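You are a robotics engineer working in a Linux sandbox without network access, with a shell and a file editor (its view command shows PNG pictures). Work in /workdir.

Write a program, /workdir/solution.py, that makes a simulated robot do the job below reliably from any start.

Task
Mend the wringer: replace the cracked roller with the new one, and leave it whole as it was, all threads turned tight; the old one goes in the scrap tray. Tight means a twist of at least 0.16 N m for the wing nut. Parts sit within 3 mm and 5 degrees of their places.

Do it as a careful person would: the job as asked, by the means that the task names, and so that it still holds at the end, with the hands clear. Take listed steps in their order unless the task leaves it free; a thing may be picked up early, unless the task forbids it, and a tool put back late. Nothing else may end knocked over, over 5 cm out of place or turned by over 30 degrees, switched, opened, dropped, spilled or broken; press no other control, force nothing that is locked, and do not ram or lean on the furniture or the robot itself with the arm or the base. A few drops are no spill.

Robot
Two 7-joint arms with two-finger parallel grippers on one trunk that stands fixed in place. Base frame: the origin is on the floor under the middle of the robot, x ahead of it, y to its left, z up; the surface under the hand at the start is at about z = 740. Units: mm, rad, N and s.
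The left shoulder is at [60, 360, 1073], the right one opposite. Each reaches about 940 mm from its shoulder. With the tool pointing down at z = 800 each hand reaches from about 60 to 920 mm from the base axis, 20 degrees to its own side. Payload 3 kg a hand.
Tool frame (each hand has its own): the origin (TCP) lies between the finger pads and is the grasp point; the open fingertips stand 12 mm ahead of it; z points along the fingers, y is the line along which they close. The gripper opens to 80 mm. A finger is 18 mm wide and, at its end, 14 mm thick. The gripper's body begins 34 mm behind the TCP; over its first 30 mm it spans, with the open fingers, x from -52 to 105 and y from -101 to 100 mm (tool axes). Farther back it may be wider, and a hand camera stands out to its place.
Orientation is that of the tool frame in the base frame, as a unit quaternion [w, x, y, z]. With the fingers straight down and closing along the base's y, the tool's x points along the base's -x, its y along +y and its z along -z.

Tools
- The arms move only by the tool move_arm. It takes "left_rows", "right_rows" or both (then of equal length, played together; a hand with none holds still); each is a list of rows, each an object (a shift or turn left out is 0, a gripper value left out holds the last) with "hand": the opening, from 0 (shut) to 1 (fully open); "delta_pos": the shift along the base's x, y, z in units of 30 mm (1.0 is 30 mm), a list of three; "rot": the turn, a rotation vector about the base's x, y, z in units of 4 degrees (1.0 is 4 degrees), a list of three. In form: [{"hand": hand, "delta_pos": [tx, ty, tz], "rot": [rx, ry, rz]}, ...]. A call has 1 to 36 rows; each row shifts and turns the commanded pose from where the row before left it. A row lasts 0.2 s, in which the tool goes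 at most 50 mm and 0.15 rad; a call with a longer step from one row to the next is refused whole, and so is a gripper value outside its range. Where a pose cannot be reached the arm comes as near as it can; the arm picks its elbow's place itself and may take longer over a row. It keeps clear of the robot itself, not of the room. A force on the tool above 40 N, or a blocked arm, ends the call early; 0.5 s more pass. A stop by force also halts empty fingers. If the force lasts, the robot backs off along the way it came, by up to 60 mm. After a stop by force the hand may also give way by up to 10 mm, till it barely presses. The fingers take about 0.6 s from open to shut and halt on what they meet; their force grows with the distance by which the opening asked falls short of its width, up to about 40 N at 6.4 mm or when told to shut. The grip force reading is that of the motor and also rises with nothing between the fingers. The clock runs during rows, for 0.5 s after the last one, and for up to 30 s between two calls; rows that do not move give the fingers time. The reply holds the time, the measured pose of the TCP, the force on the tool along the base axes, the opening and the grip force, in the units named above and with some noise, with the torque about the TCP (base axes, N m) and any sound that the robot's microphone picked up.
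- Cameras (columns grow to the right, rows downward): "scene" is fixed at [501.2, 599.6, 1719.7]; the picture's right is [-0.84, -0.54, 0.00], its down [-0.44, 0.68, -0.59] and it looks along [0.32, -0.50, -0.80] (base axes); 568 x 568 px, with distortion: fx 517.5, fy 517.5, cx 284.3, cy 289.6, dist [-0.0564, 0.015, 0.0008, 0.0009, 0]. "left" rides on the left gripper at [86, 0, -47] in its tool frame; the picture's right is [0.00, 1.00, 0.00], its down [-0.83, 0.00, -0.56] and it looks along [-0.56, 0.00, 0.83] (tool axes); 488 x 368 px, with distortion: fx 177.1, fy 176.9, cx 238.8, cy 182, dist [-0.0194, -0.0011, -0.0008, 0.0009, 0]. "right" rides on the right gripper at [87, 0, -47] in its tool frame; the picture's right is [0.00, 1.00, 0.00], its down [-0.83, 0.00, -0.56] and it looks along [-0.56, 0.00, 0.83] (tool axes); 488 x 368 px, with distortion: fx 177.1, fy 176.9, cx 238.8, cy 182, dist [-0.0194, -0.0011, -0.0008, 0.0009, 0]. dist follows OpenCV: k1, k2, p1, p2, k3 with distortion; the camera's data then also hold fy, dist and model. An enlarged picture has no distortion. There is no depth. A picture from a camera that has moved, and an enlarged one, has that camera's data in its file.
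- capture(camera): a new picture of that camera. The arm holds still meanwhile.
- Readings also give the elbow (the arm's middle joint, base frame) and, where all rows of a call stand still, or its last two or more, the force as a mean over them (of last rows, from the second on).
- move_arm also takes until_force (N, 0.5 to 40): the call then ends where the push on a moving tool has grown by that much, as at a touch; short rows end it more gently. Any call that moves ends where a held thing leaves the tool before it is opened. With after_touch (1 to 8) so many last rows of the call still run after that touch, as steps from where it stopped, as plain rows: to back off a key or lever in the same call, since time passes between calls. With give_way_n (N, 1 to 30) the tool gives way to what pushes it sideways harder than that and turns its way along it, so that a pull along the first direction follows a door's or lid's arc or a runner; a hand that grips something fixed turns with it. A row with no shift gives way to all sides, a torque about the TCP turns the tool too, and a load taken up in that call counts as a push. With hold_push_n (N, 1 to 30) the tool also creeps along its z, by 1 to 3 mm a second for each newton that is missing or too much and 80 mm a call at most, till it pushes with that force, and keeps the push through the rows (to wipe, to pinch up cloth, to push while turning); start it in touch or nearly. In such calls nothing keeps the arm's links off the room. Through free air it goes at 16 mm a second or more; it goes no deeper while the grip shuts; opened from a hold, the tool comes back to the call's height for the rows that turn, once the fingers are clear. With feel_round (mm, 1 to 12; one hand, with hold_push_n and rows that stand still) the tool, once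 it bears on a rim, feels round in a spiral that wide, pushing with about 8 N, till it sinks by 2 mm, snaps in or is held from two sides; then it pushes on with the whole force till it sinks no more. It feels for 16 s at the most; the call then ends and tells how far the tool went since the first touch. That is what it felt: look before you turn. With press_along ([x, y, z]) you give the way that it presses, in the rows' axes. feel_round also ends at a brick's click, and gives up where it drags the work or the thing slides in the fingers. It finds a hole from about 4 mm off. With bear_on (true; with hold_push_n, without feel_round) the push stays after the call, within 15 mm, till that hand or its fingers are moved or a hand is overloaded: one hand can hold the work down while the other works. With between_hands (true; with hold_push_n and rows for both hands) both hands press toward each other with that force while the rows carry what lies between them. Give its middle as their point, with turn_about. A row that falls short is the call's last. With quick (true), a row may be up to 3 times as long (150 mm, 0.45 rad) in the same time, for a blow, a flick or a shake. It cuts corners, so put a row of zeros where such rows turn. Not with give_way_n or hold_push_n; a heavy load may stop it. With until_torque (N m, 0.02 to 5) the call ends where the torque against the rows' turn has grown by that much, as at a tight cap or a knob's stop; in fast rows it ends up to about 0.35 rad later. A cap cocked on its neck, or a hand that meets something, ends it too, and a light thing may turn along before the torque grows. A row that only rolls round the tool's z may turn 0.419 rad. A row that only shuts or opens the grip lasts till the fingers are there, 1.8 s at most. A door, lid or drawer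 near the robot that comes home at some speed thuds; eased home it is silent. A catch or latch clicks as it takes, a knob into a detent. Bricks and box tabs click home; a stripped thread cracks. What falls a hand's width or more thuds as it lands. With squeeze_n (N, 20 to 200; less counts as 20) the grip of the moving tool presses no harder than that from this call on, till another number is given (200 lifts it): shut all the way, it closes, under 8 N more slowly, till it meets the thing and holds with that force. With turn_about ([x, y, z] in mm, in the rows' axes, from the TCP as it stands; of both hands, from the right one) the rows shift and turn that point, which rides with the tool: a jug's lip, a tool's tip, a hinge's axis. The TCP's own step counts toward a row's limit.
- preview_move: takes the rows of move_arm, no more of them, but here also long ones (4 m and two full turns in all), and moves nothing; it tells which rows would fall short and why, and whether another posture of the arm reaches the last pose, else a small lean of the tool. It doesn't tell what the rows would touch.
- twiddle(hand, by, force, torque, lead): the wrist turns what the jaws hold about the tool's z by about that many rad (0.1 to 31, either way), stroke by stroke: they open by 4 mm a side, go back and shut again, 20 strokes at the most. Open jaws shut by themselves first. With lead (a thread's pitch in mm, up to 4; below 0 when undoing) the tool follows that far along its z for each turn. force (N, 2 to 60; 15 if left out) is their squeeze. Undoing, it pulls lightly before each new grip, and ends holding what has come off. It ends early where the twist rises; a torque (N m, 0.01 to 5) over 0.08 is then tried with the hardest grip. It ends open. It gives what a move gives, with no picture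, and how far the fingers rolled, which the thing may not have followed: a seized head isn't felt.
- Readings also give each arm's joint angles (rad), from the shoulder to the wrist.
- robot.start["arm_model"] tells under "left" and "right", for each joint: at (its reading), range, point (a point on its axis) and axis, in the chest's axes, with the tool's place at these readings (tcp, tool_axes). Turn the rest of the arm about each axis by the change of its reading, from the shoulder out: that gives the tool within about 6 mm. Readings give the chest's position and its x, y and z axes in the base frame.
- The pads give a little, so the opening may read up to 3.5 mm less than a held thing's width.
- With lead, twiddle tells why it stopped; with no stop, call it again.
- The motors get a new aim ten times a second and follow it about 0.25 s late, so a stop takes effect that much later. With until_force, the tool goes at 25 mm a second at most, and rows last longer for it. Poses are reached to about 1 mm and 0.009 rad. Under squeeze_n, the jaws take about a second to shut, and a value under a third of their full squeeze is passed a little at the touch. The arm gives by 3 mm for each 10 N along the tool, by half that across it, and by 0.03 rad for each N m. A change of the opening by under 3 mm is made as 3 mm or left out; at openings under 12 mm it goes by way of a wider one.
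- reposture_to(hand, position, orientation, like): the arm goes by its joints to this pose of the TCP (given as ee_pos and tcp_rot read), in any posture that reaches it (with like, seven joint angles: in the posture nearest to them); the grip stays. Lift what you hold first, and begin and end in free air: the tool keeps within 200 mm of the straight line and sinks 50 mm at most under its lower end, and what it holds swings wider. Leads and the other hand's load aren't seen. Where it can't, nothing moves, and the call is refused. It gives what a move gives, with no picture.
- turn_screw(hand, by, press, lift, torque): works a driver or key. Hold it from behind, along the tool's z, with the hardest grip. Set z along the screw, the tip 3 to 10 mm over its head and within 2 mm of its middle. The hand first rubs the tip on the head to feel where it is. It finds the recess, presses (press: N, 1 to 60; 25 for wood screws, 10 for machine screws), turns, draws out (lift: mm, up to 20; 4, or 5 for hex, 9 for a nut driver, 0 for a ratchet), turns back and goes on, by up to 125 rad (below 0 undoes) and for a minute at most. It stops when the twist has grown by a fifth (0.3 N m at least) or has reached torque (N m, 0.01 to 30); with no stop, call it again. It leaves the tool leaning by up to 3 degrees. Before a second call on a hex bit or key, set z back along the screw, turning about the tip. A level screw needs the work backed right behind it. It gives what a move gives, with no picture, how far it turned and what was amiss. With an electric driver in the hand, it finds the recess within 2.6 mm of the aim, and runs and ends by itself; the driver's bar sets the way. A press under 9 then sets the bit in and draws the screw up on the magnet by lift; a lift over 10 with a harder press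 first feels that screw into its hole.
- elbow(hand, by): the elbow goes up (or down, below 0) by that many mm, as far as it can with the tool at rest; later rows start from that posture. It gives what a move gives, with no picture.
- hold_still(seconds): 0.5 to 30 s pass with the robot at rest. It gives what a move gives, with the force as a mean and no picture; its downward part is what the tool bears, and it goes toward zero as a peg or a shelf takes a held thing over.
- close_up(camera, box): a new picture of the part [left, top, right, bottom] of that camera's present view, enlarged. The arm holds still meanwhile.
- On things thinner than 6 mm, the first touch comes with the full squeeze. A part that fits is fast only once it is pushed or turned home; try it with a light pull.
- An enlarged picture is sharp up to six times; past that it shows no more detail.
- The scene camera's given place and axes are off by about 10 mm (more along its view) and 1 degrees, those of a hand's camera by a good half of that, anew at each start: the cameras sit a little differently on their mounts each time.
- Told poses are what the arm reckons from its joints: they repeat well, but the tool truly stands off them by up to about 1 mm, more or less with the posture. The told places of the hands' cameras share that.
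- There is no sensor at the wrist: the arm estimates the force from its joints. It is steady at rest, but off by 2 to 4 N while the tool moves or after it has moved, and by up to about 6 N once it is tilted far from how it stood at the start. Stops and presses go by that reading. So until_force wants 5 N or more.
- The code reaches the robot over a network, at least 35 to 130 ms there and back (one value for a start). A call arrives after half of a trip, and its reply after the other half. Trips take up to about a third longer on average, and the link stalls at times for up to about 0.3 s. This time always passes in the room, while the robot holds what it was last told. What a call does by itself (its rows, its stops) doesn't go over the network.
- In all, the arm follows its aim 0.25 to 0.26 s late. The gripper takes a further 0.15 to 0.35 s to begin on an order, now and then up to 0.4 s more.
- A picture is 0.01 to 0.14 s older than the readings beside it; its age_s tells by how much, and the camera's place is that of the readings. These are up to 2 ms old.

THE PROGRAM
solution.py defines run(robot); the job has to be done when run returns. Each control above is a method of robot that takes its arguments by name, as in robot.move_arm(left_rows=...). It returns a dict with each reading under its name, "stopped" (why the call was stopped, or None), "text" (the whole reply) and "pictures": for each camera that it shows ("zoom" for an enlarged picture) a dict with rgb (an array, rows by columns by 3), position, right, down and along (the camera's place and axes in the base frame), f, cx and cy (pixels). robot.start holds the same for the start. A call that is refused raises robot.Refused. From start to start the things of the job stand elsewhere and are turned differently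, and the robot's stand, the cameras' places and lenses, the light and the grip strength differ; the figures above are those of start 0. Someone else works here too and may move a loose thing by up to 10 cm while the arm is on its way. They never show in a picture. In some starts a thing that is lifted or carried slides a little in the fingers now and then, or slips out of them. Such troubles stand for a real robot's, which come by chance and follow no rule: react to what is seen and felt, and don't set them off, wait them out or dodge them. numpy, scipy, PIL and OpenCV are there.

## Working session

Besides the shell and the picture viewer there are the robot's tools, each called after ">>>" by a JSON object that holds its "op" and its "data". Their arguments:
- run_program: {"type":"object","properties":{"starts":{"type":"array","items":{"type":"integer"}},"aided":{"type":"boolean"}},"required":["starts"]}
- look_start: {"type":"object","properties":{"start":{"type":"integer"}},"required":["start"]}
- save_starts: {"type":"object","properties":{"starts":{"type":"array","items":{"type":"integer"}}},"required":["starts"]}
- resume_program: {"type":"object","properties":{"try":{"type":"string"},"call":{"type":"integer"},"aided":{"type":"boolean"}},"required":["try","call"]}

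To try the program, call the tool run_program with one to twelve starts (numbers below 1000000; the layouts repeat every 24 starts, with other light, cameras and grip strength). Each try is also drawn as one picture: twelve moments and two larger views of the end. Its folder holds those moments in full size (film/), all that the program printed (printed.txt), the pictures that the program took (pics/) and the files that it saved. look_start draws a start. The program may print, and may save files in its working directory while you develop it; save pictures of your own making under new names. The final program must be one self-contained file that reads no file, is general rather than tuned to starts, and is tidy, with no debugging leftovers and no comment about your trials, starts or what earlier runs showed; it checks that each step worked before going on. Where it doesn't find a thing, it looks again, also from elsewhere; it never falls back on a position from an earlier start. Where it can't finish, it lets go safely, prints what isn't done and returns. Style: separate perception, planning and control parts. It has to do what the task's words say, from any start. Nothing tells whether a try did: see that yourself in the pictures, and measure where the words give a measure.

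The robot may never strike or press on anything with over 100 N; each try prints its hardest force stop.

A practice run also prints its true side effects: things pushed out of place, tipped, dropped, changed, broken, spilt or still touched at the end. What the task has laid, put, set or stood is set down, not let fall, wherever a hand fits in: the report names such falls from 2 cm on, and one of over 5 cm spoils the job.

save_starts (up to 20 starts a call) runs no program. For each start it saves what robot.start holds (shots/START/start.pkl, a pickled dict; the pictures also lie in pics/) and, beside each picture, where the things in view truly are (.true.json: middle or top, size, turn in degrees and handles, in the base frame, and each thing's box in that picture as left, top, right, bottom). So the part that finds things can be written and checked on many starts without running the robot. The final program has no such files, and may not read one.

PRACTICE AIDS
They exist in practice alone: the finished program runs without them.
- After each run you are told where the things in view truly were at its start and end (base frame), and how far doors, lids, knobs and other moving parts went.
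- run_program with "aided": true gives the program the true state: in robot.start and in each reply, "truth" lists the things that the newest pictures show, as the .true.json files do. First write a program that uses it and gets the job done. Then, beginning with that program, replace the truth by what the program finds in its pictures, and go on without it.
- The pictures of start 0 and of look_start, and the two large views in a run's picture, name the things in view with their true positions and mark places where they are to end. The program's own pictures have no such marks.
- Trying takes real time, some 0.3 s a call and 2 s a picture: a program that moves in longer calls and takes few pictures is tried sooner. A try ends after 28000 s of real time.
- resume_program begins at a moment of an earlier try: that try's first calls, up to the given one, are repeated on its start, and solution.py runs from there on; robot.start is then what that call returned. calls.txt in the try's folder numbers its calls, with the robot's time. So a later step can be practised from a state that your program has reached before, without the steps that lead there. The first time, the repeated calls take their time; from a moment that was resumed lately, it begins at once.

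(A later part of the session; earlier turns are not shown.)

View /workdir/v/scenes0.png

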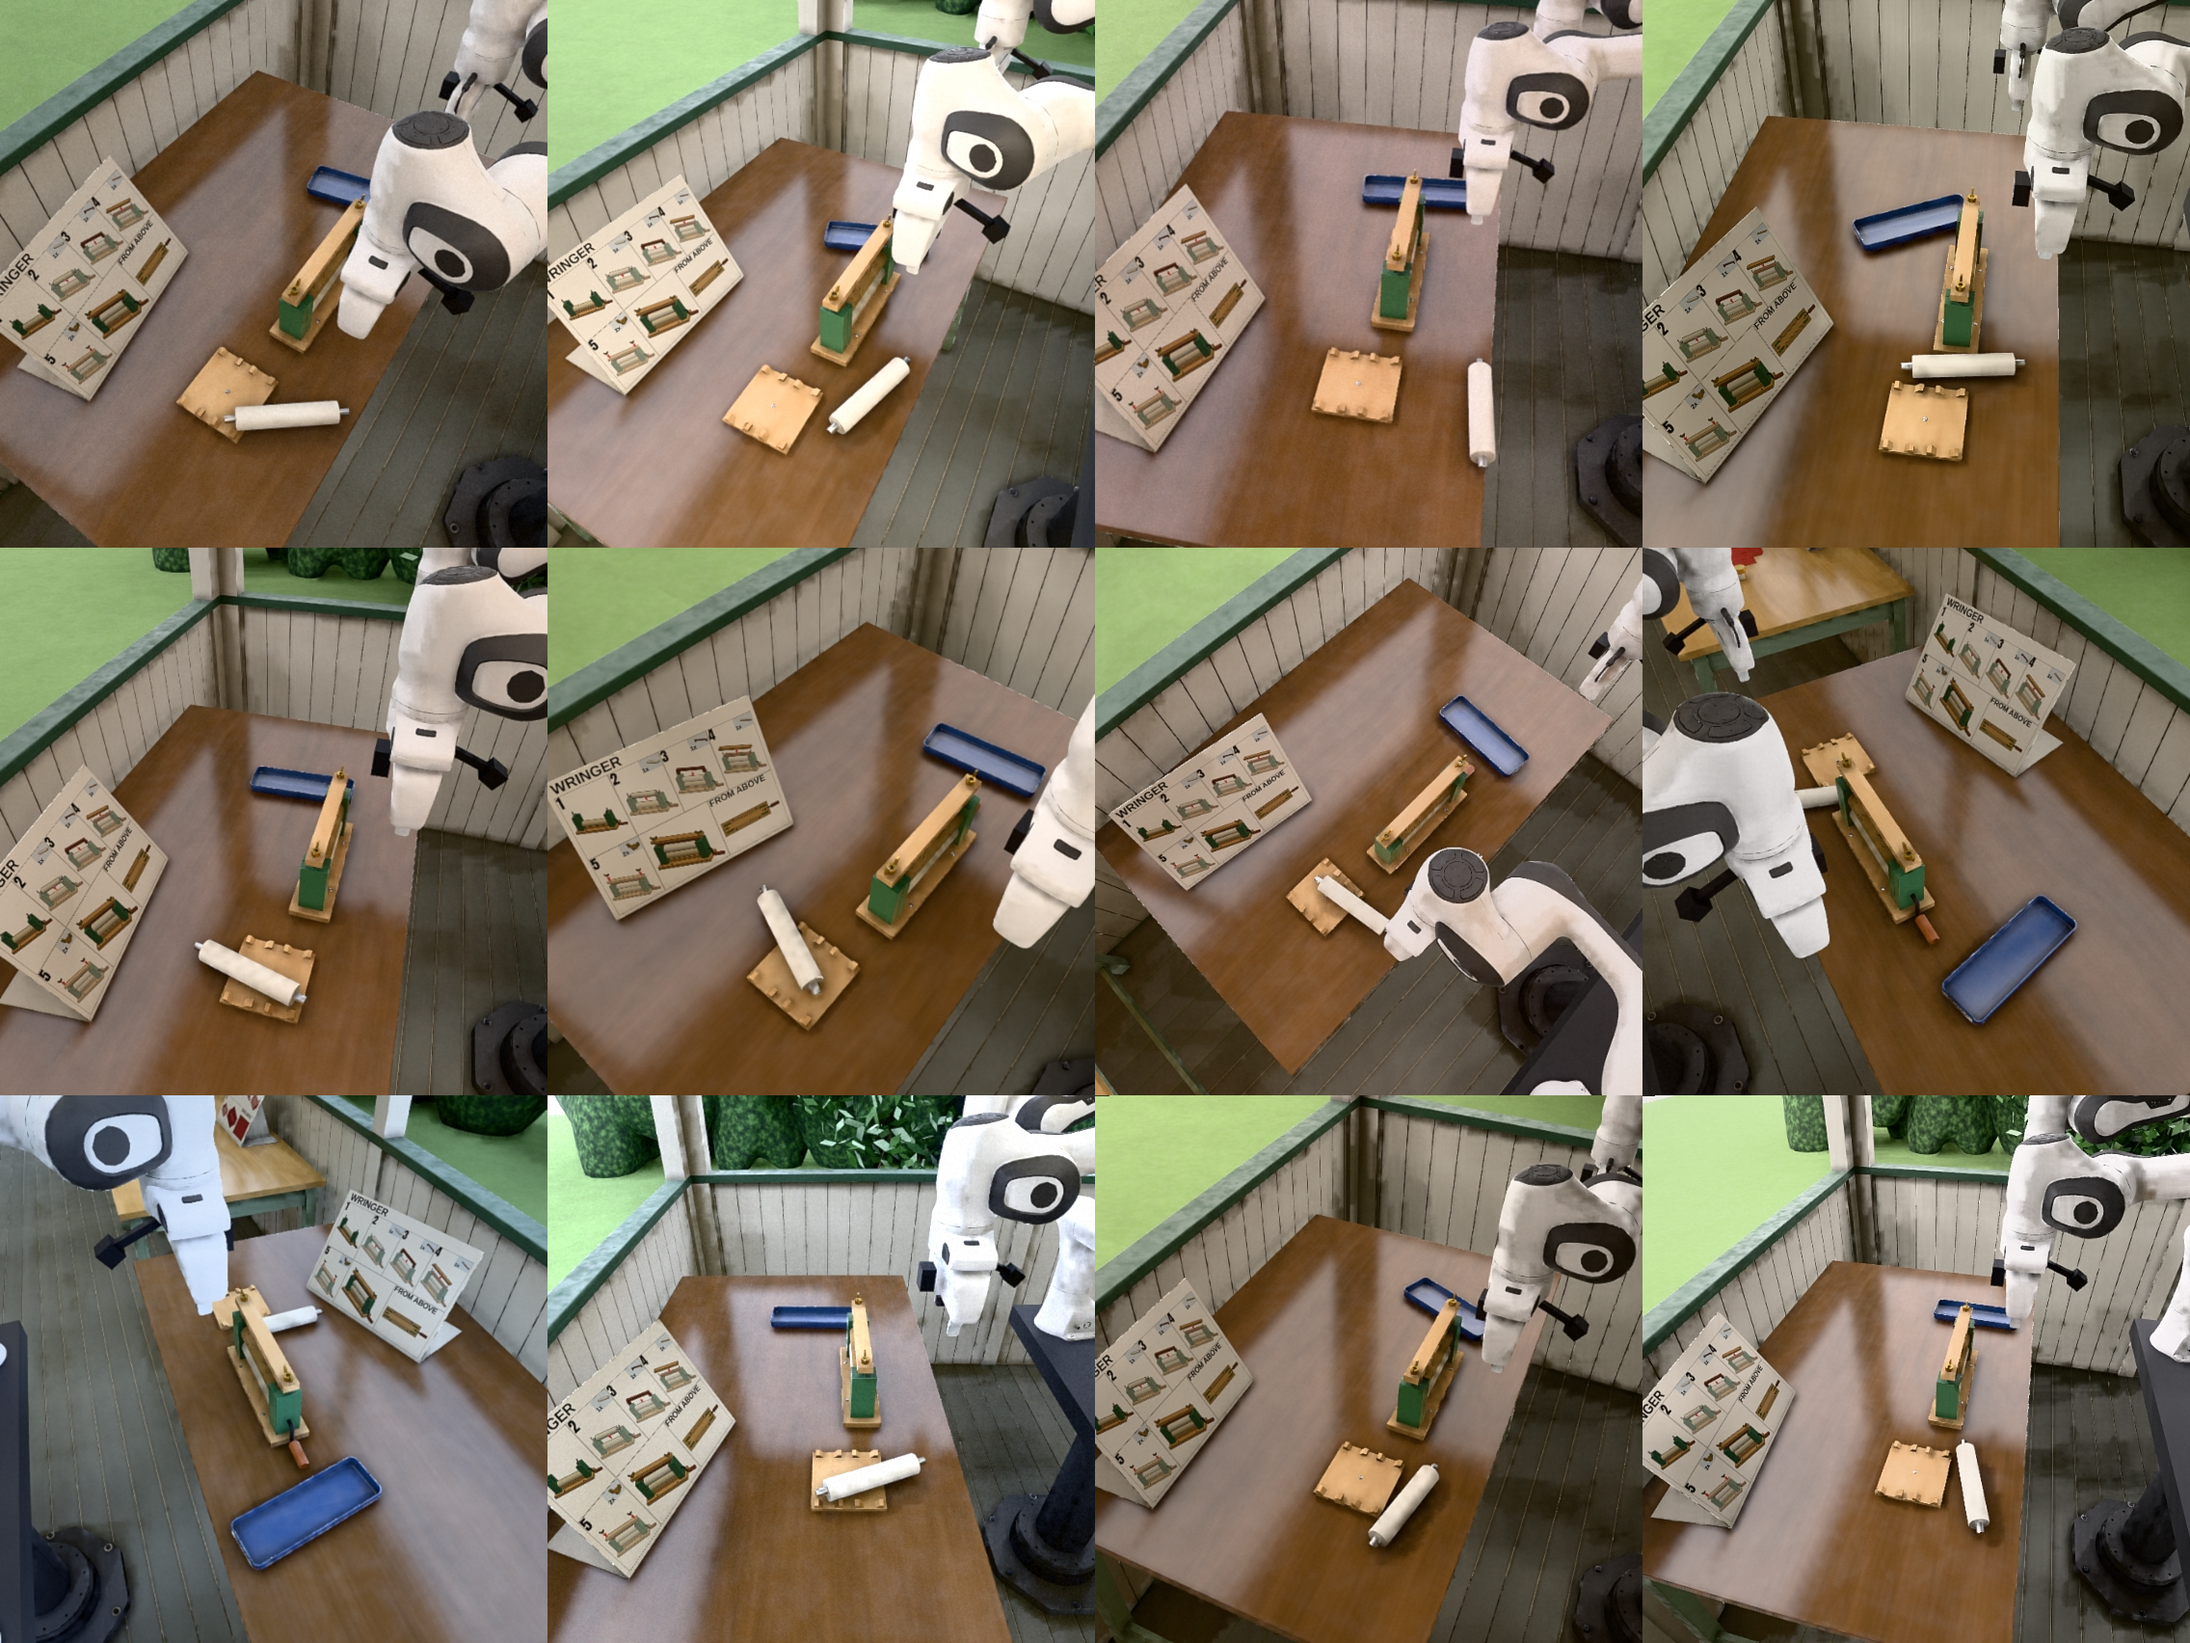

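```bash
cd /workdir; cat > lib0.py <<'E'
import numpy as np, pickle, time
from scipy.spatial.transform import Rotation as Rot
from PIL import Image
def quat2R(q): return Rot.from_quat([q[1],q[2],q[3],q[0]]).as_matrix()
DOWN=np.array([[-1.,0,0],[0,1,0],[0,0,-1]])
def Rz(a): return Rot.from_rotvec([0,0,np.radians(a)]).as_matrix()
def Ry(a): return Rot.from_rotvec([0,np.radians(a),0]).as_matrix()
def Rx(a): return Rot.from_rotvec([np.radians(a),0,0]).as_matrix()
class Bot:
    def __init__(s,robot):
        s.r=robot; s.last=robot.start; s.n=0
    def pose(s,h): return np.array(s.last[h+'_ee_pos']),quat2R(s.last[h+'_tcp_rot'])
    def rows(s,h,p,R,step=45,rstep=0.14,hand=None):
        p0,R0=s.pose(h)
        d=(np.array(p,float)-p0) if p is not None else np.zeros(3)
        w=Rot.from_matrix(R@R0.T).as_rotvec() if R is not None else np.zeros(3)
        n=max(1,int(np.ceil(max(np.linalg.norm(d)/step,np.linalg.norm(w)/rstep))))
        row={'delta_pos':list(d/n/30),'rot':list(np.degrees(w)/n/4)}
        if hand is not None: row['hand']=hand
        return [dict(row) for _ in range(n)]
    def go(s,h,p=None,R=None,step=45,rstep=0.14,hand=None,**kw):
        rows=s.rows(h,p,R,step,rstep,hand)
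        while rows:
            s.last=s.r.move_arm(**{h+'_rows':rows[:36]},**kw); rows=rows[36:]
            if s.last['stopped']: break
        s.log(h,'go')
        return s.last
    def log(s,h,what):
        l=s.last
        print(what,h,'t',l['time_s'],l[h+'_ee_pos'],l[h+'_tcp_rot'],'F',l[h+'_force'],'T',l[h+'_ft_torque'],'gap',l[h+'_finger_gap'],l[h+'_gripper_force'],'stop',l['stopped'])
    def grip(s,h,v,**kw):
        s.last=s.r.move_arm(**{h+'_rows':[{'hand':v}]},**kw); s.log(h,'grip'); return s.last
    def cap(s,c,name):
        r=s.r.capture(camera=c); p=r['pictures'][c]; s.save(p,name,r); return p
    def zoom(s,c,box,name):
        r=s.r.close_up(camera=c,box=[int(b) for b in box]); p=r['pictures']['zoom']; s.save(p,name,r); return p
    def save(s,p,name,r):
        Image.fromarray(p['rgb']).save(name+'.png'); pickle.dump((p,{k:v for k,v in r.items() if k!='pictures'}),open(name+'.pkl','wb'))
def proj(p,X):
    d=np.array(X,float)-p['position']
    return np.array([p['cx']+p['f']*(d@p['right'])/(d@p['along']),p['cy']+p['f']*(d@p['down'])/(d@p['along'])])
E
cat lib0.py > solution.py; cat >> solution.py <<'E'
def run(robot):
    b=Bot(robot)
    print([m for m in dir(robot) if not m.startswith('_')])
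    r=b.r.close_up(camera='scene',box=[0,160,210,420]); print(r['text']); print({k:(v if k!='rgb' else v.shape) for k,v in r['pictures']['zoom'].items()})
    # look at card
    b.go('left',[800,300,1050],Ry(-25)@DOWN)
    print(b.last['text']); print(b.last.get('pictures',{}).keys())
    p=b.cap('left','card')
    b.zoom('left',[100,60,390,280],'cardz')
    b.go('left',[600,134,1000],Ry(-15)@DOWN)
    p=b.cap('left','w1')
    u=proj(p,[720,134,920]); b.zoom('left',[u[0]-40,u[1]-30,u[0]+40,u[1]+30],'w1z')
    b.go('left',[600,134,1000],Ry(-15)@DOWN)
    b.go('left',[560,0,900],Ry(-45)@DOWN)
    p=b.cap('left','w2')
    u=proj(p,[720,0,850]); b.zoom('left',[u[0]-160,u[1]-120,u[0]+160,u[1]+120],'w2z')
    u=proj(p,[720,120,880]); b.zoom('left',[u[0]-60,u[1]-45,u[0]+60,u[1]+45],'w2zb')
    b.go('left',[600,200,1000],DOWN)
    b.go('left',[760,330,900],DOWN)
    p=b.cap('left','rack')
    u=proj(p,[720,310,750]); b.zoom('left',[u[0]-120,u[1]-90,u[0]+120,u[1]+90],'rackz')
E
```

```text
(no output)
```

>>> {"op": "run_program", "data": {"starts": [1], "aided": true}}

```text
start 1: the program ran to its end; ended at 15 s after 16 calls; force stops 0; side effects: none; picture: runs/003_start1/film.png
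truly, at the start (base frame, mm): new roller middle [595.0, 209.0, 762.0], turned 73.0 degrees; bearing yoke middle [720.0, 0.0, 875.0], turned -90.0 degrees; pressure bar middle [720.0, 0.0, 906.0], turned -90.0 degrees; wing nut middle [720.0, 134.0, 926.0], turned -90.0 degrees; wing nut middle [720.0, -134.0, 926.0], turned -90.0 degrees; cracked roller middle [720.0, 0.0, 844.0], turned -90.0 degrees; scrap top [790.0, -268.0, 744.0], turned 19.0 degrees; wringer crank middle [720.0, -18.0, 797.0], turned to 0.0 degrees (shut 0.0, open 360.0)
truly, at the end (base frame, mm): new roller middle [595.0, 209.0, 762.0], turned 73.0 degrees; bearing yoke middle [720.0, 0.0, 875.0], turned -90.0 degrees; pressure bar middle [720.0, 0.0, 906.0], turned -90.0 degrees; wing nut middle [720.0, 134.0, 926.0], turned -90.0 degrees; wing nut middle [720.0, -134.0, 926.0], turned -90.0 degrees; cracked roller middle [720.0, 0.0, 844.0], turned -90.0 degrees; scrap top [790.0, -268.0, 744.0], turned 19.0 degrees; wringer crank middle [720.0, -18.0, 797.0], turned to 0.0 degrees (shut 0.0, open 360.0); leaflet middle [1141.0, 234.0, 873.0], turned -91.0 degrees
truly, parts that move: wringer crank turns from 0 (shut) to 360 (open) degrees: 0 at the start, 0 to 0 on the way, 0 at the end
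['Refused', 'start']
2.14 times; it has an f, cx and cy of its own
{'position': array([ 414.1,  737.4, 1594.5]), 'right': array([-0.8759, -0.4825,  0.    ]), 'down': array([-0.3309,  0.6006, -0.7279]), 'along': array([ 0.3512, -0.6375, -0.6857]), 'f': 1068.4, 'cx': 645.3, 'cy': 283.4, 'age_s': 0.095, 'rgb': (568, 568, 3)}
go left t 2.1 [799.5, 299.6, 1050.0] [0.213, 0.0, 0.977, -0.001] F [0.5, 1.2, 0.7] T [-0.05, 0.04, -0.08] gap 80.1 0.1 stop None
time_s: 2.1
left_ee_pos: [799.5, 299.6, 1050.0]
left_tcp_rot: [0.213, 0.0, 0.977, -0.001]
left_force: [0.5, 1.2, 0.7]
left_ft_torque: [-0.05, 0.04, -0.08]
left_finger_gap: 80.1
left_gripper_force: 0.1
left_joint angles: [0.101, 0.421, -0.019, 1.689, -0.045, 0.604, 0.117]
left_elbow: [262.8, 340.9, 1328.0]
right_ee_pos: [580.3, -249.4, 1213.2]
right_tcp_rot: [0.0, 0.0, 1.0, 0.0]
right_force: [-2.0, -1.3, 1.0]
right_ft_torque: [0.04, -0.22, 0.0]
right_finger_gap: 80.1
right_gripper_force: 0.0
right_joint angles: [0.103, -0.094, 0.101, 1.813, 0.009, 1.422, 0.202]
right_elbow: [111.0, -345.9, 1395.2]
left joints allow a turn about the tool's z of: [4.189, -2.443]
chest position: [-0.1, -0.1, 1073.1]
chest axes: [[1.0, 0.0, 0.0002], [0.0, 1.0, 0.0001], [-0.0002, -0.0001, 1.0]]
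dict_keys([])
go left t 5.0 [601.2, 134.9, 1000.2] [0.133, -0.001, 0.991, 0.001] F [3.1, 0.3, 1.5] T [0.04, 0.15, 0.12] gap 80.1 0.0 stop None
go left t 6.1 [599.9, 134.4, 999.9] [0.133, -0.001, 0.991, 0.001] F [3.0, 0.5, 1.9] T [0.14, 0.19, 0.15] gap 80.1 0.1 stop None
go left t 9.2 [560.0, -0.4, 899.8] [0.38, 0.003, 0.925, 0.002] F [0.3, -0.1, 0.8] T [0.18, -0.15, 0.03] gap 80.1 0.0 stop None
go left t 12.3 [599.6, 199.0, 1000.2] [0.002, -0.001, 1.0, -0.003] F [2.6, 2.0, 1.7] T [-0.11, 0.2, 0.21] gap 80.1 0.2 stop None
go left t 14.9 [759.8, 329.9, 900.8] [0.001, 0.0, 1.0, 0.002] F [0.9, 1.1, -0.6] T [-0.18, 0.04, -0.02] gap 80.1 0.2 stop None
```

```bash
cd /workdir; ls -R runs/003_start1 | head -60; cat runs/003_start1/calls.txt
```

```text
runs/003_start1:
calls.txt
card.pkl
card.png
cardz.pkl
cardz.png
film
film.png
pics
printed.txt
rack.pkl
rack.png
rackz.pkl
rackz.png
solution.py
w1.pkl
w1.png
w1z.pkl
w1z.png
w2.pkl
w2.png
w2z.pkl
w2z.png
w2zb.pkl
w2zb.png

runs/003_start1/film:
00_0s.png
01_0s.png
02_5s.png
03_5s.png
04_5s.png
05_5s.png
06_12s.png
07_12s.png
08_12s.png
09_12s.png
10_15s.png
11_15s.png

runs/003_start1/pics:
000_left.json
000_left.png
000_right.json
000_right.png
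000_scene.json
000_scene.png
001_zoom.json
001_zoom.png
003_left.json
003_left.png
004_zoom.json
004_zoom.png
007_left.json
007_left.png
008_zoom.json
008_zoom.png
011_left.json
011_left.png
012_zoom.json
1 0.1 s close_up
2 2.1 s move_arm
3 2.1 s capture
4 2.3 s close_up
5 5.0 s move_arm
6 5.1 s capture
7 5.2 s close_up
8 6.1 s move_arm
9 9.2 s move_arm
10 9.3 s capture
11 9.5 s close_up
12 9.7 s close_up
13 12.3 s move_arm
14 14.9 s move_arm
15 14.9 s capture
16 15.1 s close_up
```

View /workdir/runs/003_start1/cardz.png

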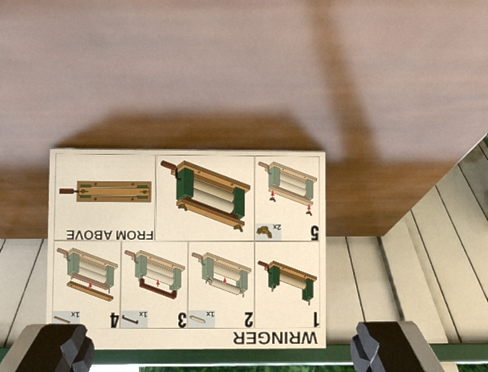

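View /workdir/runs/003_start1/w2z.png

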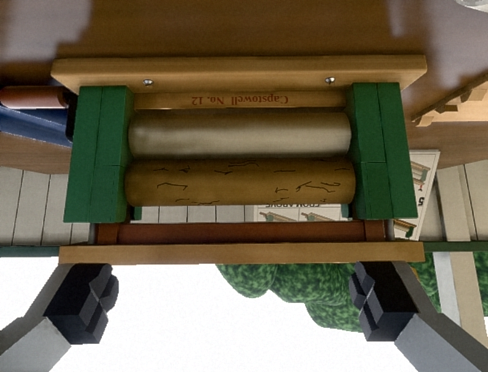

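View /workdir/runs/003_start1/w1z.png

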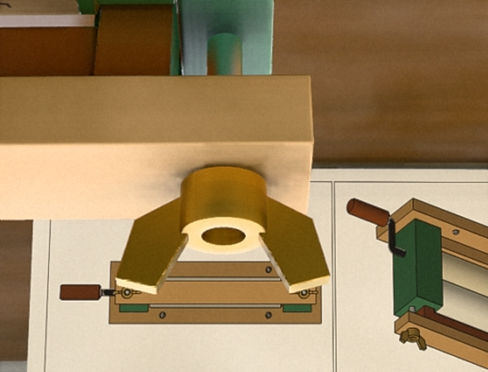

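View /workdir/runs/003_start1/rackz.png

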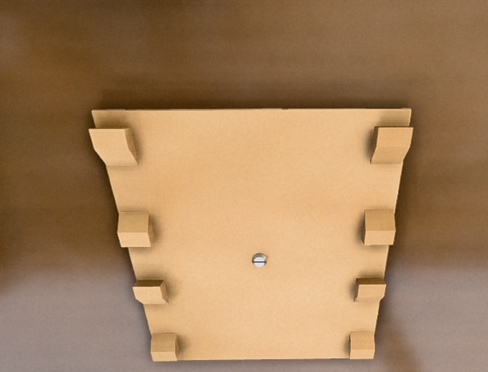

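```bash
cd /workdir; cat lib0.py > solution.py; cat >> solution.py <<'E'
def zoomat(b,c,X,half,name,p=None):
    if p is None: p=b.cap(c,name+'_full')
    u=proj(p,X); b.zoom(c,[max(0,u[0]-half),max(0,u[1]-half*.754),min(488,u[0]+half),min(368,u[1]+half*.754)],name); return p
def run(robot):
    b=Bot(robot)
    print(robot.start['truth'])
    b.go('left',[900,234,1050],Ry(-35)@DOWN)
    p=b.cap('left','card')
    for i,(y,z,x) in enumerate([(330,920,1160),(140,920,1160),(330,820,1110),(140,820,1110)]):
        zoomat(b,'left',[x,y,z],55,f'card{i}',p)
    b.go('left',[600,134,1050],Ry(-50)@DOWN)
    b.go('left',[660,134,900],Ry(-56)@DOWN)
    p=zoomat(b,'left',[720,134,920],45,'nutside')
    zoomat(b,'left',[720,120,880],80,'nutside2',p)
    b.go('left',[620,134,1000],Ry(-30)@DOWN)
    b.go('left',[720,134,1000],DOWN)
    b.go('left',[720,134,960],DOWN)
    zoomat(b,'left',[720,134,920],45,'nuttop')
    b.go('left',[720,134,929],DOWN,step=10)
    zoomat(b,'left',[720,134,920],100,'nutin')
    b.grip('left',0,squeeze_n=20)
    print(b.last['text'])
    zoomat(b,'left',[720,134,920],100,'nutgrip')
    for i in range(12):
        b.go('left',None,Rz(15*(i+1))@DOWN)
        print([t for t in b.last['truth'] if t['name']=='wing nut'])
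    zoomat(b,'left',[720,134,920],100,'nutturn')
    b.grip('left',0.8)
    r=robot.capture(camera='left')
    print([t for t in r['truth'] if t['name']=='wing nut'])
    b.go('left',None,Rz(90)@DOWN)
    b.go('left',None,DOWN)
    b.last=robot.twiddle(hand='left',by=-6.28,lead=-1.5)
    print(b.last['text'])
    r=robot.capture(camera='left')
    print([t for t in r['truth'] if t['name']=='wing nut'])
    zoomat(b,'left',[720,134,920],100,'nuttw')
E
```

```text
(no output)
```

>>> {"op": "run_program", "data": {"starts": [1], "aided": true}}

```text
start 1: the program ran to its end; ended at 91 s after 44 calls; force stops 0; side effects: none; picture: runs/004_start1/film.png
truly, at the start (base frame, mm): new roller middle [595.0, 209.0, 762.0], turned 73.0 degrees; bearing yoke middle [720.0, 0.0, 875.0], turned -90.0 degrees; pressure bar middle [720.0, 0.0, 906.0], turned -90.0 degrees; wing nut middle [720.0, 134.0, 926.0], turned -90.0 degrees; wing nut middle [720.0, -134.0, 926.0], turned -90.0 degrees; cracked roller middle [720.0, 0.0, 844.0], turned -90.0 degrees; scrap top [790.0, -268.0, 744.0], turned 19.0 degrees; wringer crank middle [720.0, -18.0, 797.0], turned to 0.0 degrees (shut 0.0, open 360.0)
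truly, at the end (base frame, mm): new roller middle [595.0, 209.0, 762.0], turned 73.0 degrees; bearing yoke middle [720.0, 0.0, 875.0], turned -90.0 degrees; pressure bar middle [721.0, 0.0, 906.0], turned -90.0 degrees; wing nut middle [720.0, 134.0, 927.0], turned 177.0 degrees; wing nut middle [720.0, -134.0, 926.0], turned -90.0 degrees; cracked roller middle [720.0, 0.0, 844.0], turned -90.0 degrees; scrap top [790.0, -268.0, 744.0], turned 19.0 degrees; wringer crank middle [720.0, -18.0, 797.0], turned to -0.0 degrees (shut 0.0, open 360.0); leaflet middle [1141.0, 234.0, 873.0], turned -91.0 degrees; scrap tray middle [790.0, -268.0, 752.0], turned 19.0 degrees
truly, parts that move: wringer crank turns from 0 (shut) to 360 (open) degrees: 0 at the start, 0 to 0 on the way, -0 at the end
the tool; the commanded pose is now the measured one
[{'name': 'wing nut', 'centre': [720.0, 134.0, 926.0], 'size': [42.0, 18.0, 22.0], 'yaw': 59.0, 'tilt': 0, 'foot_top_z': [915.0, 937.0]}, {'name': 'wing nut', 'centre': [720.0, -134.0, 926.0], 'size': [42.0, 18.0, 22.0], 'yaw': -90.0, 'tilt': 0, 'foot_top_z': [915.0, 937.0]}]
go left t 31.0 [721.1, 144.4, 929.8] [-0.008, -0.668, 0.744, -0.003] F [-1.4, 2.7, -0.4] T [-0.06, 0.39, 0.05] gap 16.4 16.8 stop None
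[{'name': 'wing nut', 'centre': [720.0, 134.0, 926.0], 'size': [42.0, 18.0, 22.0], 'yaw': 66.0, 'tilt': 0, 'foot_top_z': [915.0, 937.0]}, {'name': 'wing nut', 'centre': [720.0, -134.0, 926.0], 'size': [42.0, 18.0, 22.0], 'yaw': -90.0, 'tilt': 0, 'foot_top_z': [915.0, 937.0]}]
grip left t 33.4 [721.0, 144.4, 929.8] [-0.008, -0.668, 0.744, -0.003] F [3.2, 0.8, -1.3] T [-0.04, 0.34, 0.11] gap 63.7 0.0 stop None
[{'name': 'wing nut', 'centre': [720.0, 134.0, 926.0], 'size': [42.0, 18.0, 22.0], 'yaw': 66.0, 'tilt': 0, 'foot_top_z': [915.0, 937.0]}, {'name': 'wing nut', 'centre': [720.0, -134.0, 926.0], 'size': [42.0, 18.0, 22.0], 'yaw': -90.0, 'tilt': 0, 'foot_top_z': [915.0, 937.0]}]
go left t 34.2 [721.4, 145.9, 929.7] [-0.008, -0.668, 0.744, -0.008] F [2.3, 1.8, -0.3] T [-0.09, 0.07, 0.17] gap 63.7 0.0 stop None
go left t 37.0 [721.2, 145.9, 929.8] [0.001, 0.0, 1.0, 0.0] F [1.1, 0.1, 1.0] T [0.02, 0.07, 0.14] gap 63.7 0.1 stop None
time_s: 90.2
left_ee_pos: [720.0, 134.1, 931.5]
left_tcp_rot: [-0.004, -0.271, 0.963, 0.0]
left_force: [2.9, 2.4, 1.0]
left_mean force: [2.95, 2.53, 1.05]
left_ft_torque: [-0.21, 0.25, 0.05]
left_finger_gap: 46.0
left_gripper_force: 0.1
left_joint angles: [2.719, -0.918, -2.112, 1.517, -0.817, 1.19, 1.3]
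left_elbow: [342.1, 409.1, 1231.0]
right_ee_pos: [580.4, -249.1, 1213.1]
right_tcp_rot: [0.0, 0.0, 1.0, 0.0]
right_force: [-0.5, -0.4, 0.5]
right_mean force: [-0.49, -0.44, 0.53]
right_ft_torque: [0.06, -0.01, 0.02]
right_finger_gap: 80.1
right_gripper_force: 0.0
right_joint angles: [0.103, -0.094, 0.101, 1.813, 0.009, 1.422, 0.202]
right_elbow: [111.1, -345.9, 1395.1]
chest position: [-0.1, -0.0, 1073.0]
chest axes: [[1.0, 0.0, 0.0], [0.0, 1.0, 0.0], [0.0, 0.0, 1.0]]
fingers rolled: -6.283
strokes: 4
[{'name': 'wing nut', 'centre': [720.0, 134.0, 927.0], 'size': [42.0, 18.0, 22.0], 'yaw': 177.0, 'tilt': 0, 'foot_top_z': [916.0, 938.0]}, {'name': 'wing nut', 'centre': [720.0, -134.0, 926.0], 'size': [42.0, 18.0, 22.0], 'yaw': -90.0, 'tilt': 0, 'foot_top_z': [915.0, 937.0]}]
```

```bash
cd /workdir; cut -c1-260 runs/004_start1/printed.txt | grep -v '^right_\|^chest' | sed -e "s/, 'size': \[42.0, 18.0, 22.0\]//" | cut -c1-200 | head -70; cat > mont.py <<'E'
import sys
from PIL import Image, ImageDraw
out=sys.argv[1]; cols=int(sys.argv[2]); fs=sys.argv[3:]
rot=False; sc=1
if fs[0]=='-r': rot=True; fs=fs[1:]
if fs[0].startswith('-s'): sc=float(fs[0][2:]); fs=fs[1:]
ims=[Image.open(f).convert('RGB') for f in fs]
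if rot: ims=[i.rotate(180) for i in ims]
if sc!=1: ims=[i.resize((int(i.width*sc),int(i.height*sc)),Image.LANCZOS) for i in ims]
w=max(i.width for i in ims); h=max(i.height for i in ims)
M=Image.new('RGB',(w*cols,h*((len(ims)+cols-1)//cols)))
for k,i in enumerate(ims):
    ImageDraw.Draw(i).text((3,3),'/'.join(fs[k].split('/')[-2:]),fill=(255,0,0))
    M.paste(i,(w*(k%cols),h*(k//cols)))
M.save(out)
E
R=runs/004_start1; python3 mont.py v/a.png 2 -r -s1.5 $R/card[0-3].png; python3 mont.py v/b.png 3 -r $R/nut{side,side2,top,in,grip,turn,tw}.png
```

```text
[{'name': 'new roller', 'centre': [595.0, 209.0, 762.0], 'size': [244.0, 44.0, 44.0], 'yaw': 73.0, 'tilt': 0, 'foot_top_z': [740.0, 784.0]}, {'name': 'bearing yoke', 'centre': [720.0, 0.0, 875.0], 'si
go left t 2.5 [899.7, 233.9, 1048.6] [0.301, 0.0, 0.954, -0.002] F [1.9, 2.8, 1.2] T [-0.1, 0.03, -0.1] gap 80.1 0.1 stop None
go left t 5.6 [599.0, 134.4, 1050.8] [0.423, -0.001, 0.906, 0.0] F [3.7, 2.0, 1.3] T [0.16, 0.02, -0.09] gap 80.1 0.0 stop None
go left t 9.4 [660.5, 133.0, 899.5] [0.469, 0.001, 0.883, 0.003] F [3.3, 2.6, 2.6] T [-0.04, 0.14, -0.09] gap 80.1 0.0 stop None
go left t 11.3 [619.6, 134.0, 1000.8] [0.26, 0.002, 0.966, -0.004] F [2.0, 0.7, 0.4] T [0.0, 0.14, 0.01] gap 80.1 0.0 stop None
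go left t 12.7 [720.5, 134.4, 999.9] [-0.006, -0.001, 1.0, 0.001] F [1.9, 0.2, -0.5] T [0.0, 0.06, 0.08] gap 80.1 0.0 stop None
go left t 13.5 [720.5, 133.2, 960.1] [0.006, -0.001, 1.0, 0.002] F [3.2, -0.3, -0.1] T [0.0, 0.3, 0.01] gap 80.1 0.0 stop None
go left t 15.3 [719.8, 134.3, 928.4] [0.002, -0.001, 1.0, 0.0] F [2.5, 0.8, 0.1] T [-0.07, 0.18, 0.19] gap 80.1 0.1 stop None
grip left t 18.6 [719.4, 134.1, 928.8] [-0.003, -0.001, 1.0, 0.001] F [1.4, 0.1, 1.3] T [-0.04, 0.23, 0.08] gap 41.9 17.9 stop None
time_s: 18.6
left_ee_pos: [719.4, 134.1, 928.8]
left_tcp_rot: [-0.003, -0.001, 1.0, 0.001]
left_force: [1.4, 0.1, 1.3]
left_mean force: [2.37, 0.54, 1.2]
left_ft_torque: [-0.04, 0.23, 0.08]
left_finger_gap: 41.9
left_gripper_force: 17.9
left_joint angles: [2.576, -1.407, -1.587, 1.482, -1.405, 1.574, 0.916]
left_elbow: [368.2, 458.1, 1123.1]
left joints allow a turn about the tool's z of: [4.538, -1.396]
go left t 19.9 [719.4, 133.9, 928.8] [0.001, -0.128, 0.992, 0.001] F [-0.9, 1.9, 0.4] T [-0.17, 0.03, -0.19] gap 41.9 17.5 stop None
[{'name': 'wing nut', 'centre': [720.0, 134.0, 926.0], 'yaw': -76.0, 'tilt': 0, 'foot_top_z': [915.0, 937.0]}, {'name': 'wing nut', 'centre': [720.0, -134.0, 926.0], 'size': [42.0, 18.0, 22.0], 'yaw':
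go left t 20.9 [719.5, 133.8, 928.9] [0.001, -0.26, 0.966, 0.001] F [1.7, 0.3, 0.4] T [0.0, 0.05, 0.16] gap 41.9 17.6 stop None
[{'name': 'wing nut', 'centre': [720.0, 134.0, 926.0], 'yaw': -60.0, 'tilt': 0, 'foot_top_z': [915.0, 937.0]}, {'name': 'wing nut', 'centre': [720.0, -134.0, 926.0], 'size': [42.0, 18.0, 22.0], 'yaw':
go left t 21.9 [719.7, 133.7, 928.8] [0.001, -0.384, 0.923, 0.0] F [4.7, -2.5, 1.8] T [-0.13, 0.25, -0.04] gap 41.9 17.0 stop None
[{'name': 'wing nut', 'centre': [720.0, 134.0, 926.0], 'yaw': -45.0, 'tilt': 0, 'foot_top_z': [915.0, 937.0]}, {'name': 'wing nut', 'centre': [720.0, -134.0, 926.0], 'size': [42.0, 18.0, 22.0], 'yaw':
go left t 22.9 [719.8, 133.7, 928.8] [0.001, -0.5, 0.866, 0.0] F [4.3, -2.0, 2.5] T [-0.17, 0.2, 0.01] gap 41.6 17.4 stop None
[{'name': 'wing nut', 'centre': [720.0, 134.0, 926.0], 'yaw': -30.0, 'tilt': 0, 'foot_top_z': [915.0, 937.0]}, {'name': 'wing nut', 'centre': [720.0, -134.0, 926.0], 'size': [42.0, 18.0, 22.0], 'yaw':
go left t 24.5 [719.0, 131.0, 926.2] [-0.006, -0.608, 0.794, -0.001] F [2.5, -5.3, -1.4] T [-0.29, 0.25, 0.09] gap 40.3 16.9 stop None
[{'name': 'wing nut', 'centre': [720.0, 134.0, 926.0], 'yaw': -16.0, 'tilt': 0, 'foot_top_z': [915.0, 937.0]}, {'name': 'wing nut', 'centre': [720.0, -134.0, 926.0], 'size': [42.0, 18.0, 22.0], 'yaw':
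go left t 25.5 [719.5, 130.9, 926.0] [-0.005, -0.653, 0.757, -0.005] F [12.7, -12.4, -4.9] T [-0.22, 0.55, 0.12] gap 40.3 17.0 stop None
[{'name': 'wing nut', 'centre': [720.0, 134.0, 926.0], 'yaw': -10.0, 'tilt': 0, 'foot_top_z': [915.0, 937.0]}, {'name': 'wing nut', 'centre': [720.0, -134.0, 926.0], 'size': [42.0, 18.0, 22.0], 'yaw':
go left t 26.2 [719.5, 131.4, 926.1] [-0.007, -0.655, 0.755, -0.005] F [10.8, -11.5, -4.8] T [-0.13, 0.19, 0.14] gap 40.3 16.4 stop None
[{'name': 'wing nut', 'centre': [720.0, 134.0, 926.0], 'yaw': -8.0, 'tilt': 0, 'foot_top_z': [915.0, 937.0]}, {'name': 'wing nut', 'centre': [720.0, -134.0, 926.0], 'size': [42.0, 18.0, 22.0], 'yaw': 
go left t 27.0 [719.6, 131.3, 925.8] [-0.007, -0.655, 0.755, -0.005] F [9.4, -10.2, -3.8] T [-0.29, 0.2, 0.16] gap 40.3 16.9 stop None
[{'name': 'wing nut', 'centre': [720.0, 134.0, 926.0], 'yaw': -8.0, 'tilt': 0, 'foot_top_z': [915.0, 937.0]}, {'name': 'wing nut', 'centre': [720.0, -134.0, 926.0], 'size': [42.0, 18.0, 22.0], 'yaw': 
go left t 27.8 [719.9, 132.4, 925.9] [-0.01, -0.659, 0.752, -0.005] F [12.7, -14.1, -5.1] T [-0.22, 0.29, 0.23] gap 40.3 17.0 stop None
[{'name': 'wing nut', 'centre': [720.0, 134.0, 926.0], 'yaw': -5.0, 'tilt': 0, 'foot_top_z': [915.0, 937.0]}, {'name': 'wing nut', 'centre': [720.0, -134.0, 926.0], 'size': [42.0, 18.0, 22.0], 'yaw': 
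go left t 28.6 [719.9, 132.5, 925.9] [-0.009, -0.661, 0.751, -0.006] F [15.8, -16.2, -5.4] T [-0.09, 0.3, 0.19] gap 40.3 17.5 stop None
[{'name': 'wing nut', 'centre': [720.0, 134.0, 926.0], 'yaw': -4.0, 'tilt': 0, 'foot_top_z': [915.0, 937.0]}, {'name': 'wing nut', 'centre': [720.0, -134.0, 926.0], 'size': [42.0, 18.0, 22.0], 'yaw': 
go left t 30.2 [721.7, 144.4, 929.8] [-0.006, -0.669, 0.743, -0.006] F [4.1, -0.6, -0.1] T [-0.02, 0.34, 0.12] gap 20.0 1.0 stop stopped in row 2 (left hand): the held thing left the tool; the command
[{'name': 'wing nut', 'centre': [720.0, 134.0, 926.0], 'yaw': 59.0, 'tilt': 0, 'foot_top_z': [915.0, 937.0]}, {'name': 'wing nut', 'centre': [720.0, -134.0, 926.0], 'size': [42.0, 18.0, 22.0], 'yaw': 
go left t 31.0 [721.1, 144.4, 929.8] [-0.008, -0.668, 0.744, -0.003] F [-1.4, 2.7, -0.4] T [-0.06, 0.39, 0.05] gap 16.4 16.8 stop None
[{'name': 'wing nut', 'centre': [720.0, 134.0, 926.0], 'yaw': 66.0, 'tilt': 0, 'foot_top_z': [915.0, 937.0]}, {'name': 'wing nut', 'centre': [720.0, -134.0, 926.0], 'size': [42.0, 18.0, 22.0], 'yaw': 
grip left t 33.4 [721.0, 144.4, 929.8] [-0.008, -0.668, 0.744, -0.003] F [3.2, 0.8, -1.3] T [-0.04, 0.34, 0.11] gap 63.7 0.0 stop None
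[{'name': 'wing nut', 'centre': [720.0, 134.0, 926.0], 'yaw': 66.0, 'tilt': 0, 'foot_top_z': [915.0, 937.0]}, {'name': 'wing nut', 'centre': [720.0, -134.0, 926.0], 'size': [42.0, 18.0, 22.0], 'yaw': 
go left t 34.2 [721.4, 145.9, 929.7] [-0.008, -0.668, 0.744, -0.008] F [2.3, 1.8, -0.3] T [-0.09, 0.07, 0.17] gap 63.7 0.0 stop None
go left t 37.0 [721.2, 145.9, 929.8] [0.001, 0.0, 1.0, 0.0] F [1.1, 0.1, 1.0] T [0.02, 0.07, 0.14] gap 63.7 0.1 stop None
time_s: 90.2
left_ee_pos: [720.0, 134.1, 931.5]
left_tcp_rot: [-0.004, -0.271, 0.963, 0.0]
left_force: [2.9, 2.4, 1.0]
left_mean force: [2.95, 2.53, 1.05]
left_ft_torque: [-0.21, 0.25, 0.05]
left_finger_gap: 46.0
left_gripper_force: 0.1
left_joint angles: [2.719, -0.918, -2.112, 1.517, -0.817, 1.19, 1.3]
left_elbow: [342.1, 409.1, 1231.0]
fingers rolled: -6.283
strokes: 4
[{'name': 'wing nut', 'centre': [720.0, 134.0, 927.0], 'yaw': 177.0, 'tilt': 0, 'foot_top_z': [916.0, 938.0]}, {'name': 'wing nut', 'centre': [720.0, -134.0, 926.0], 'size': [42.0, 18.0, 22.0], 'yaw':
```

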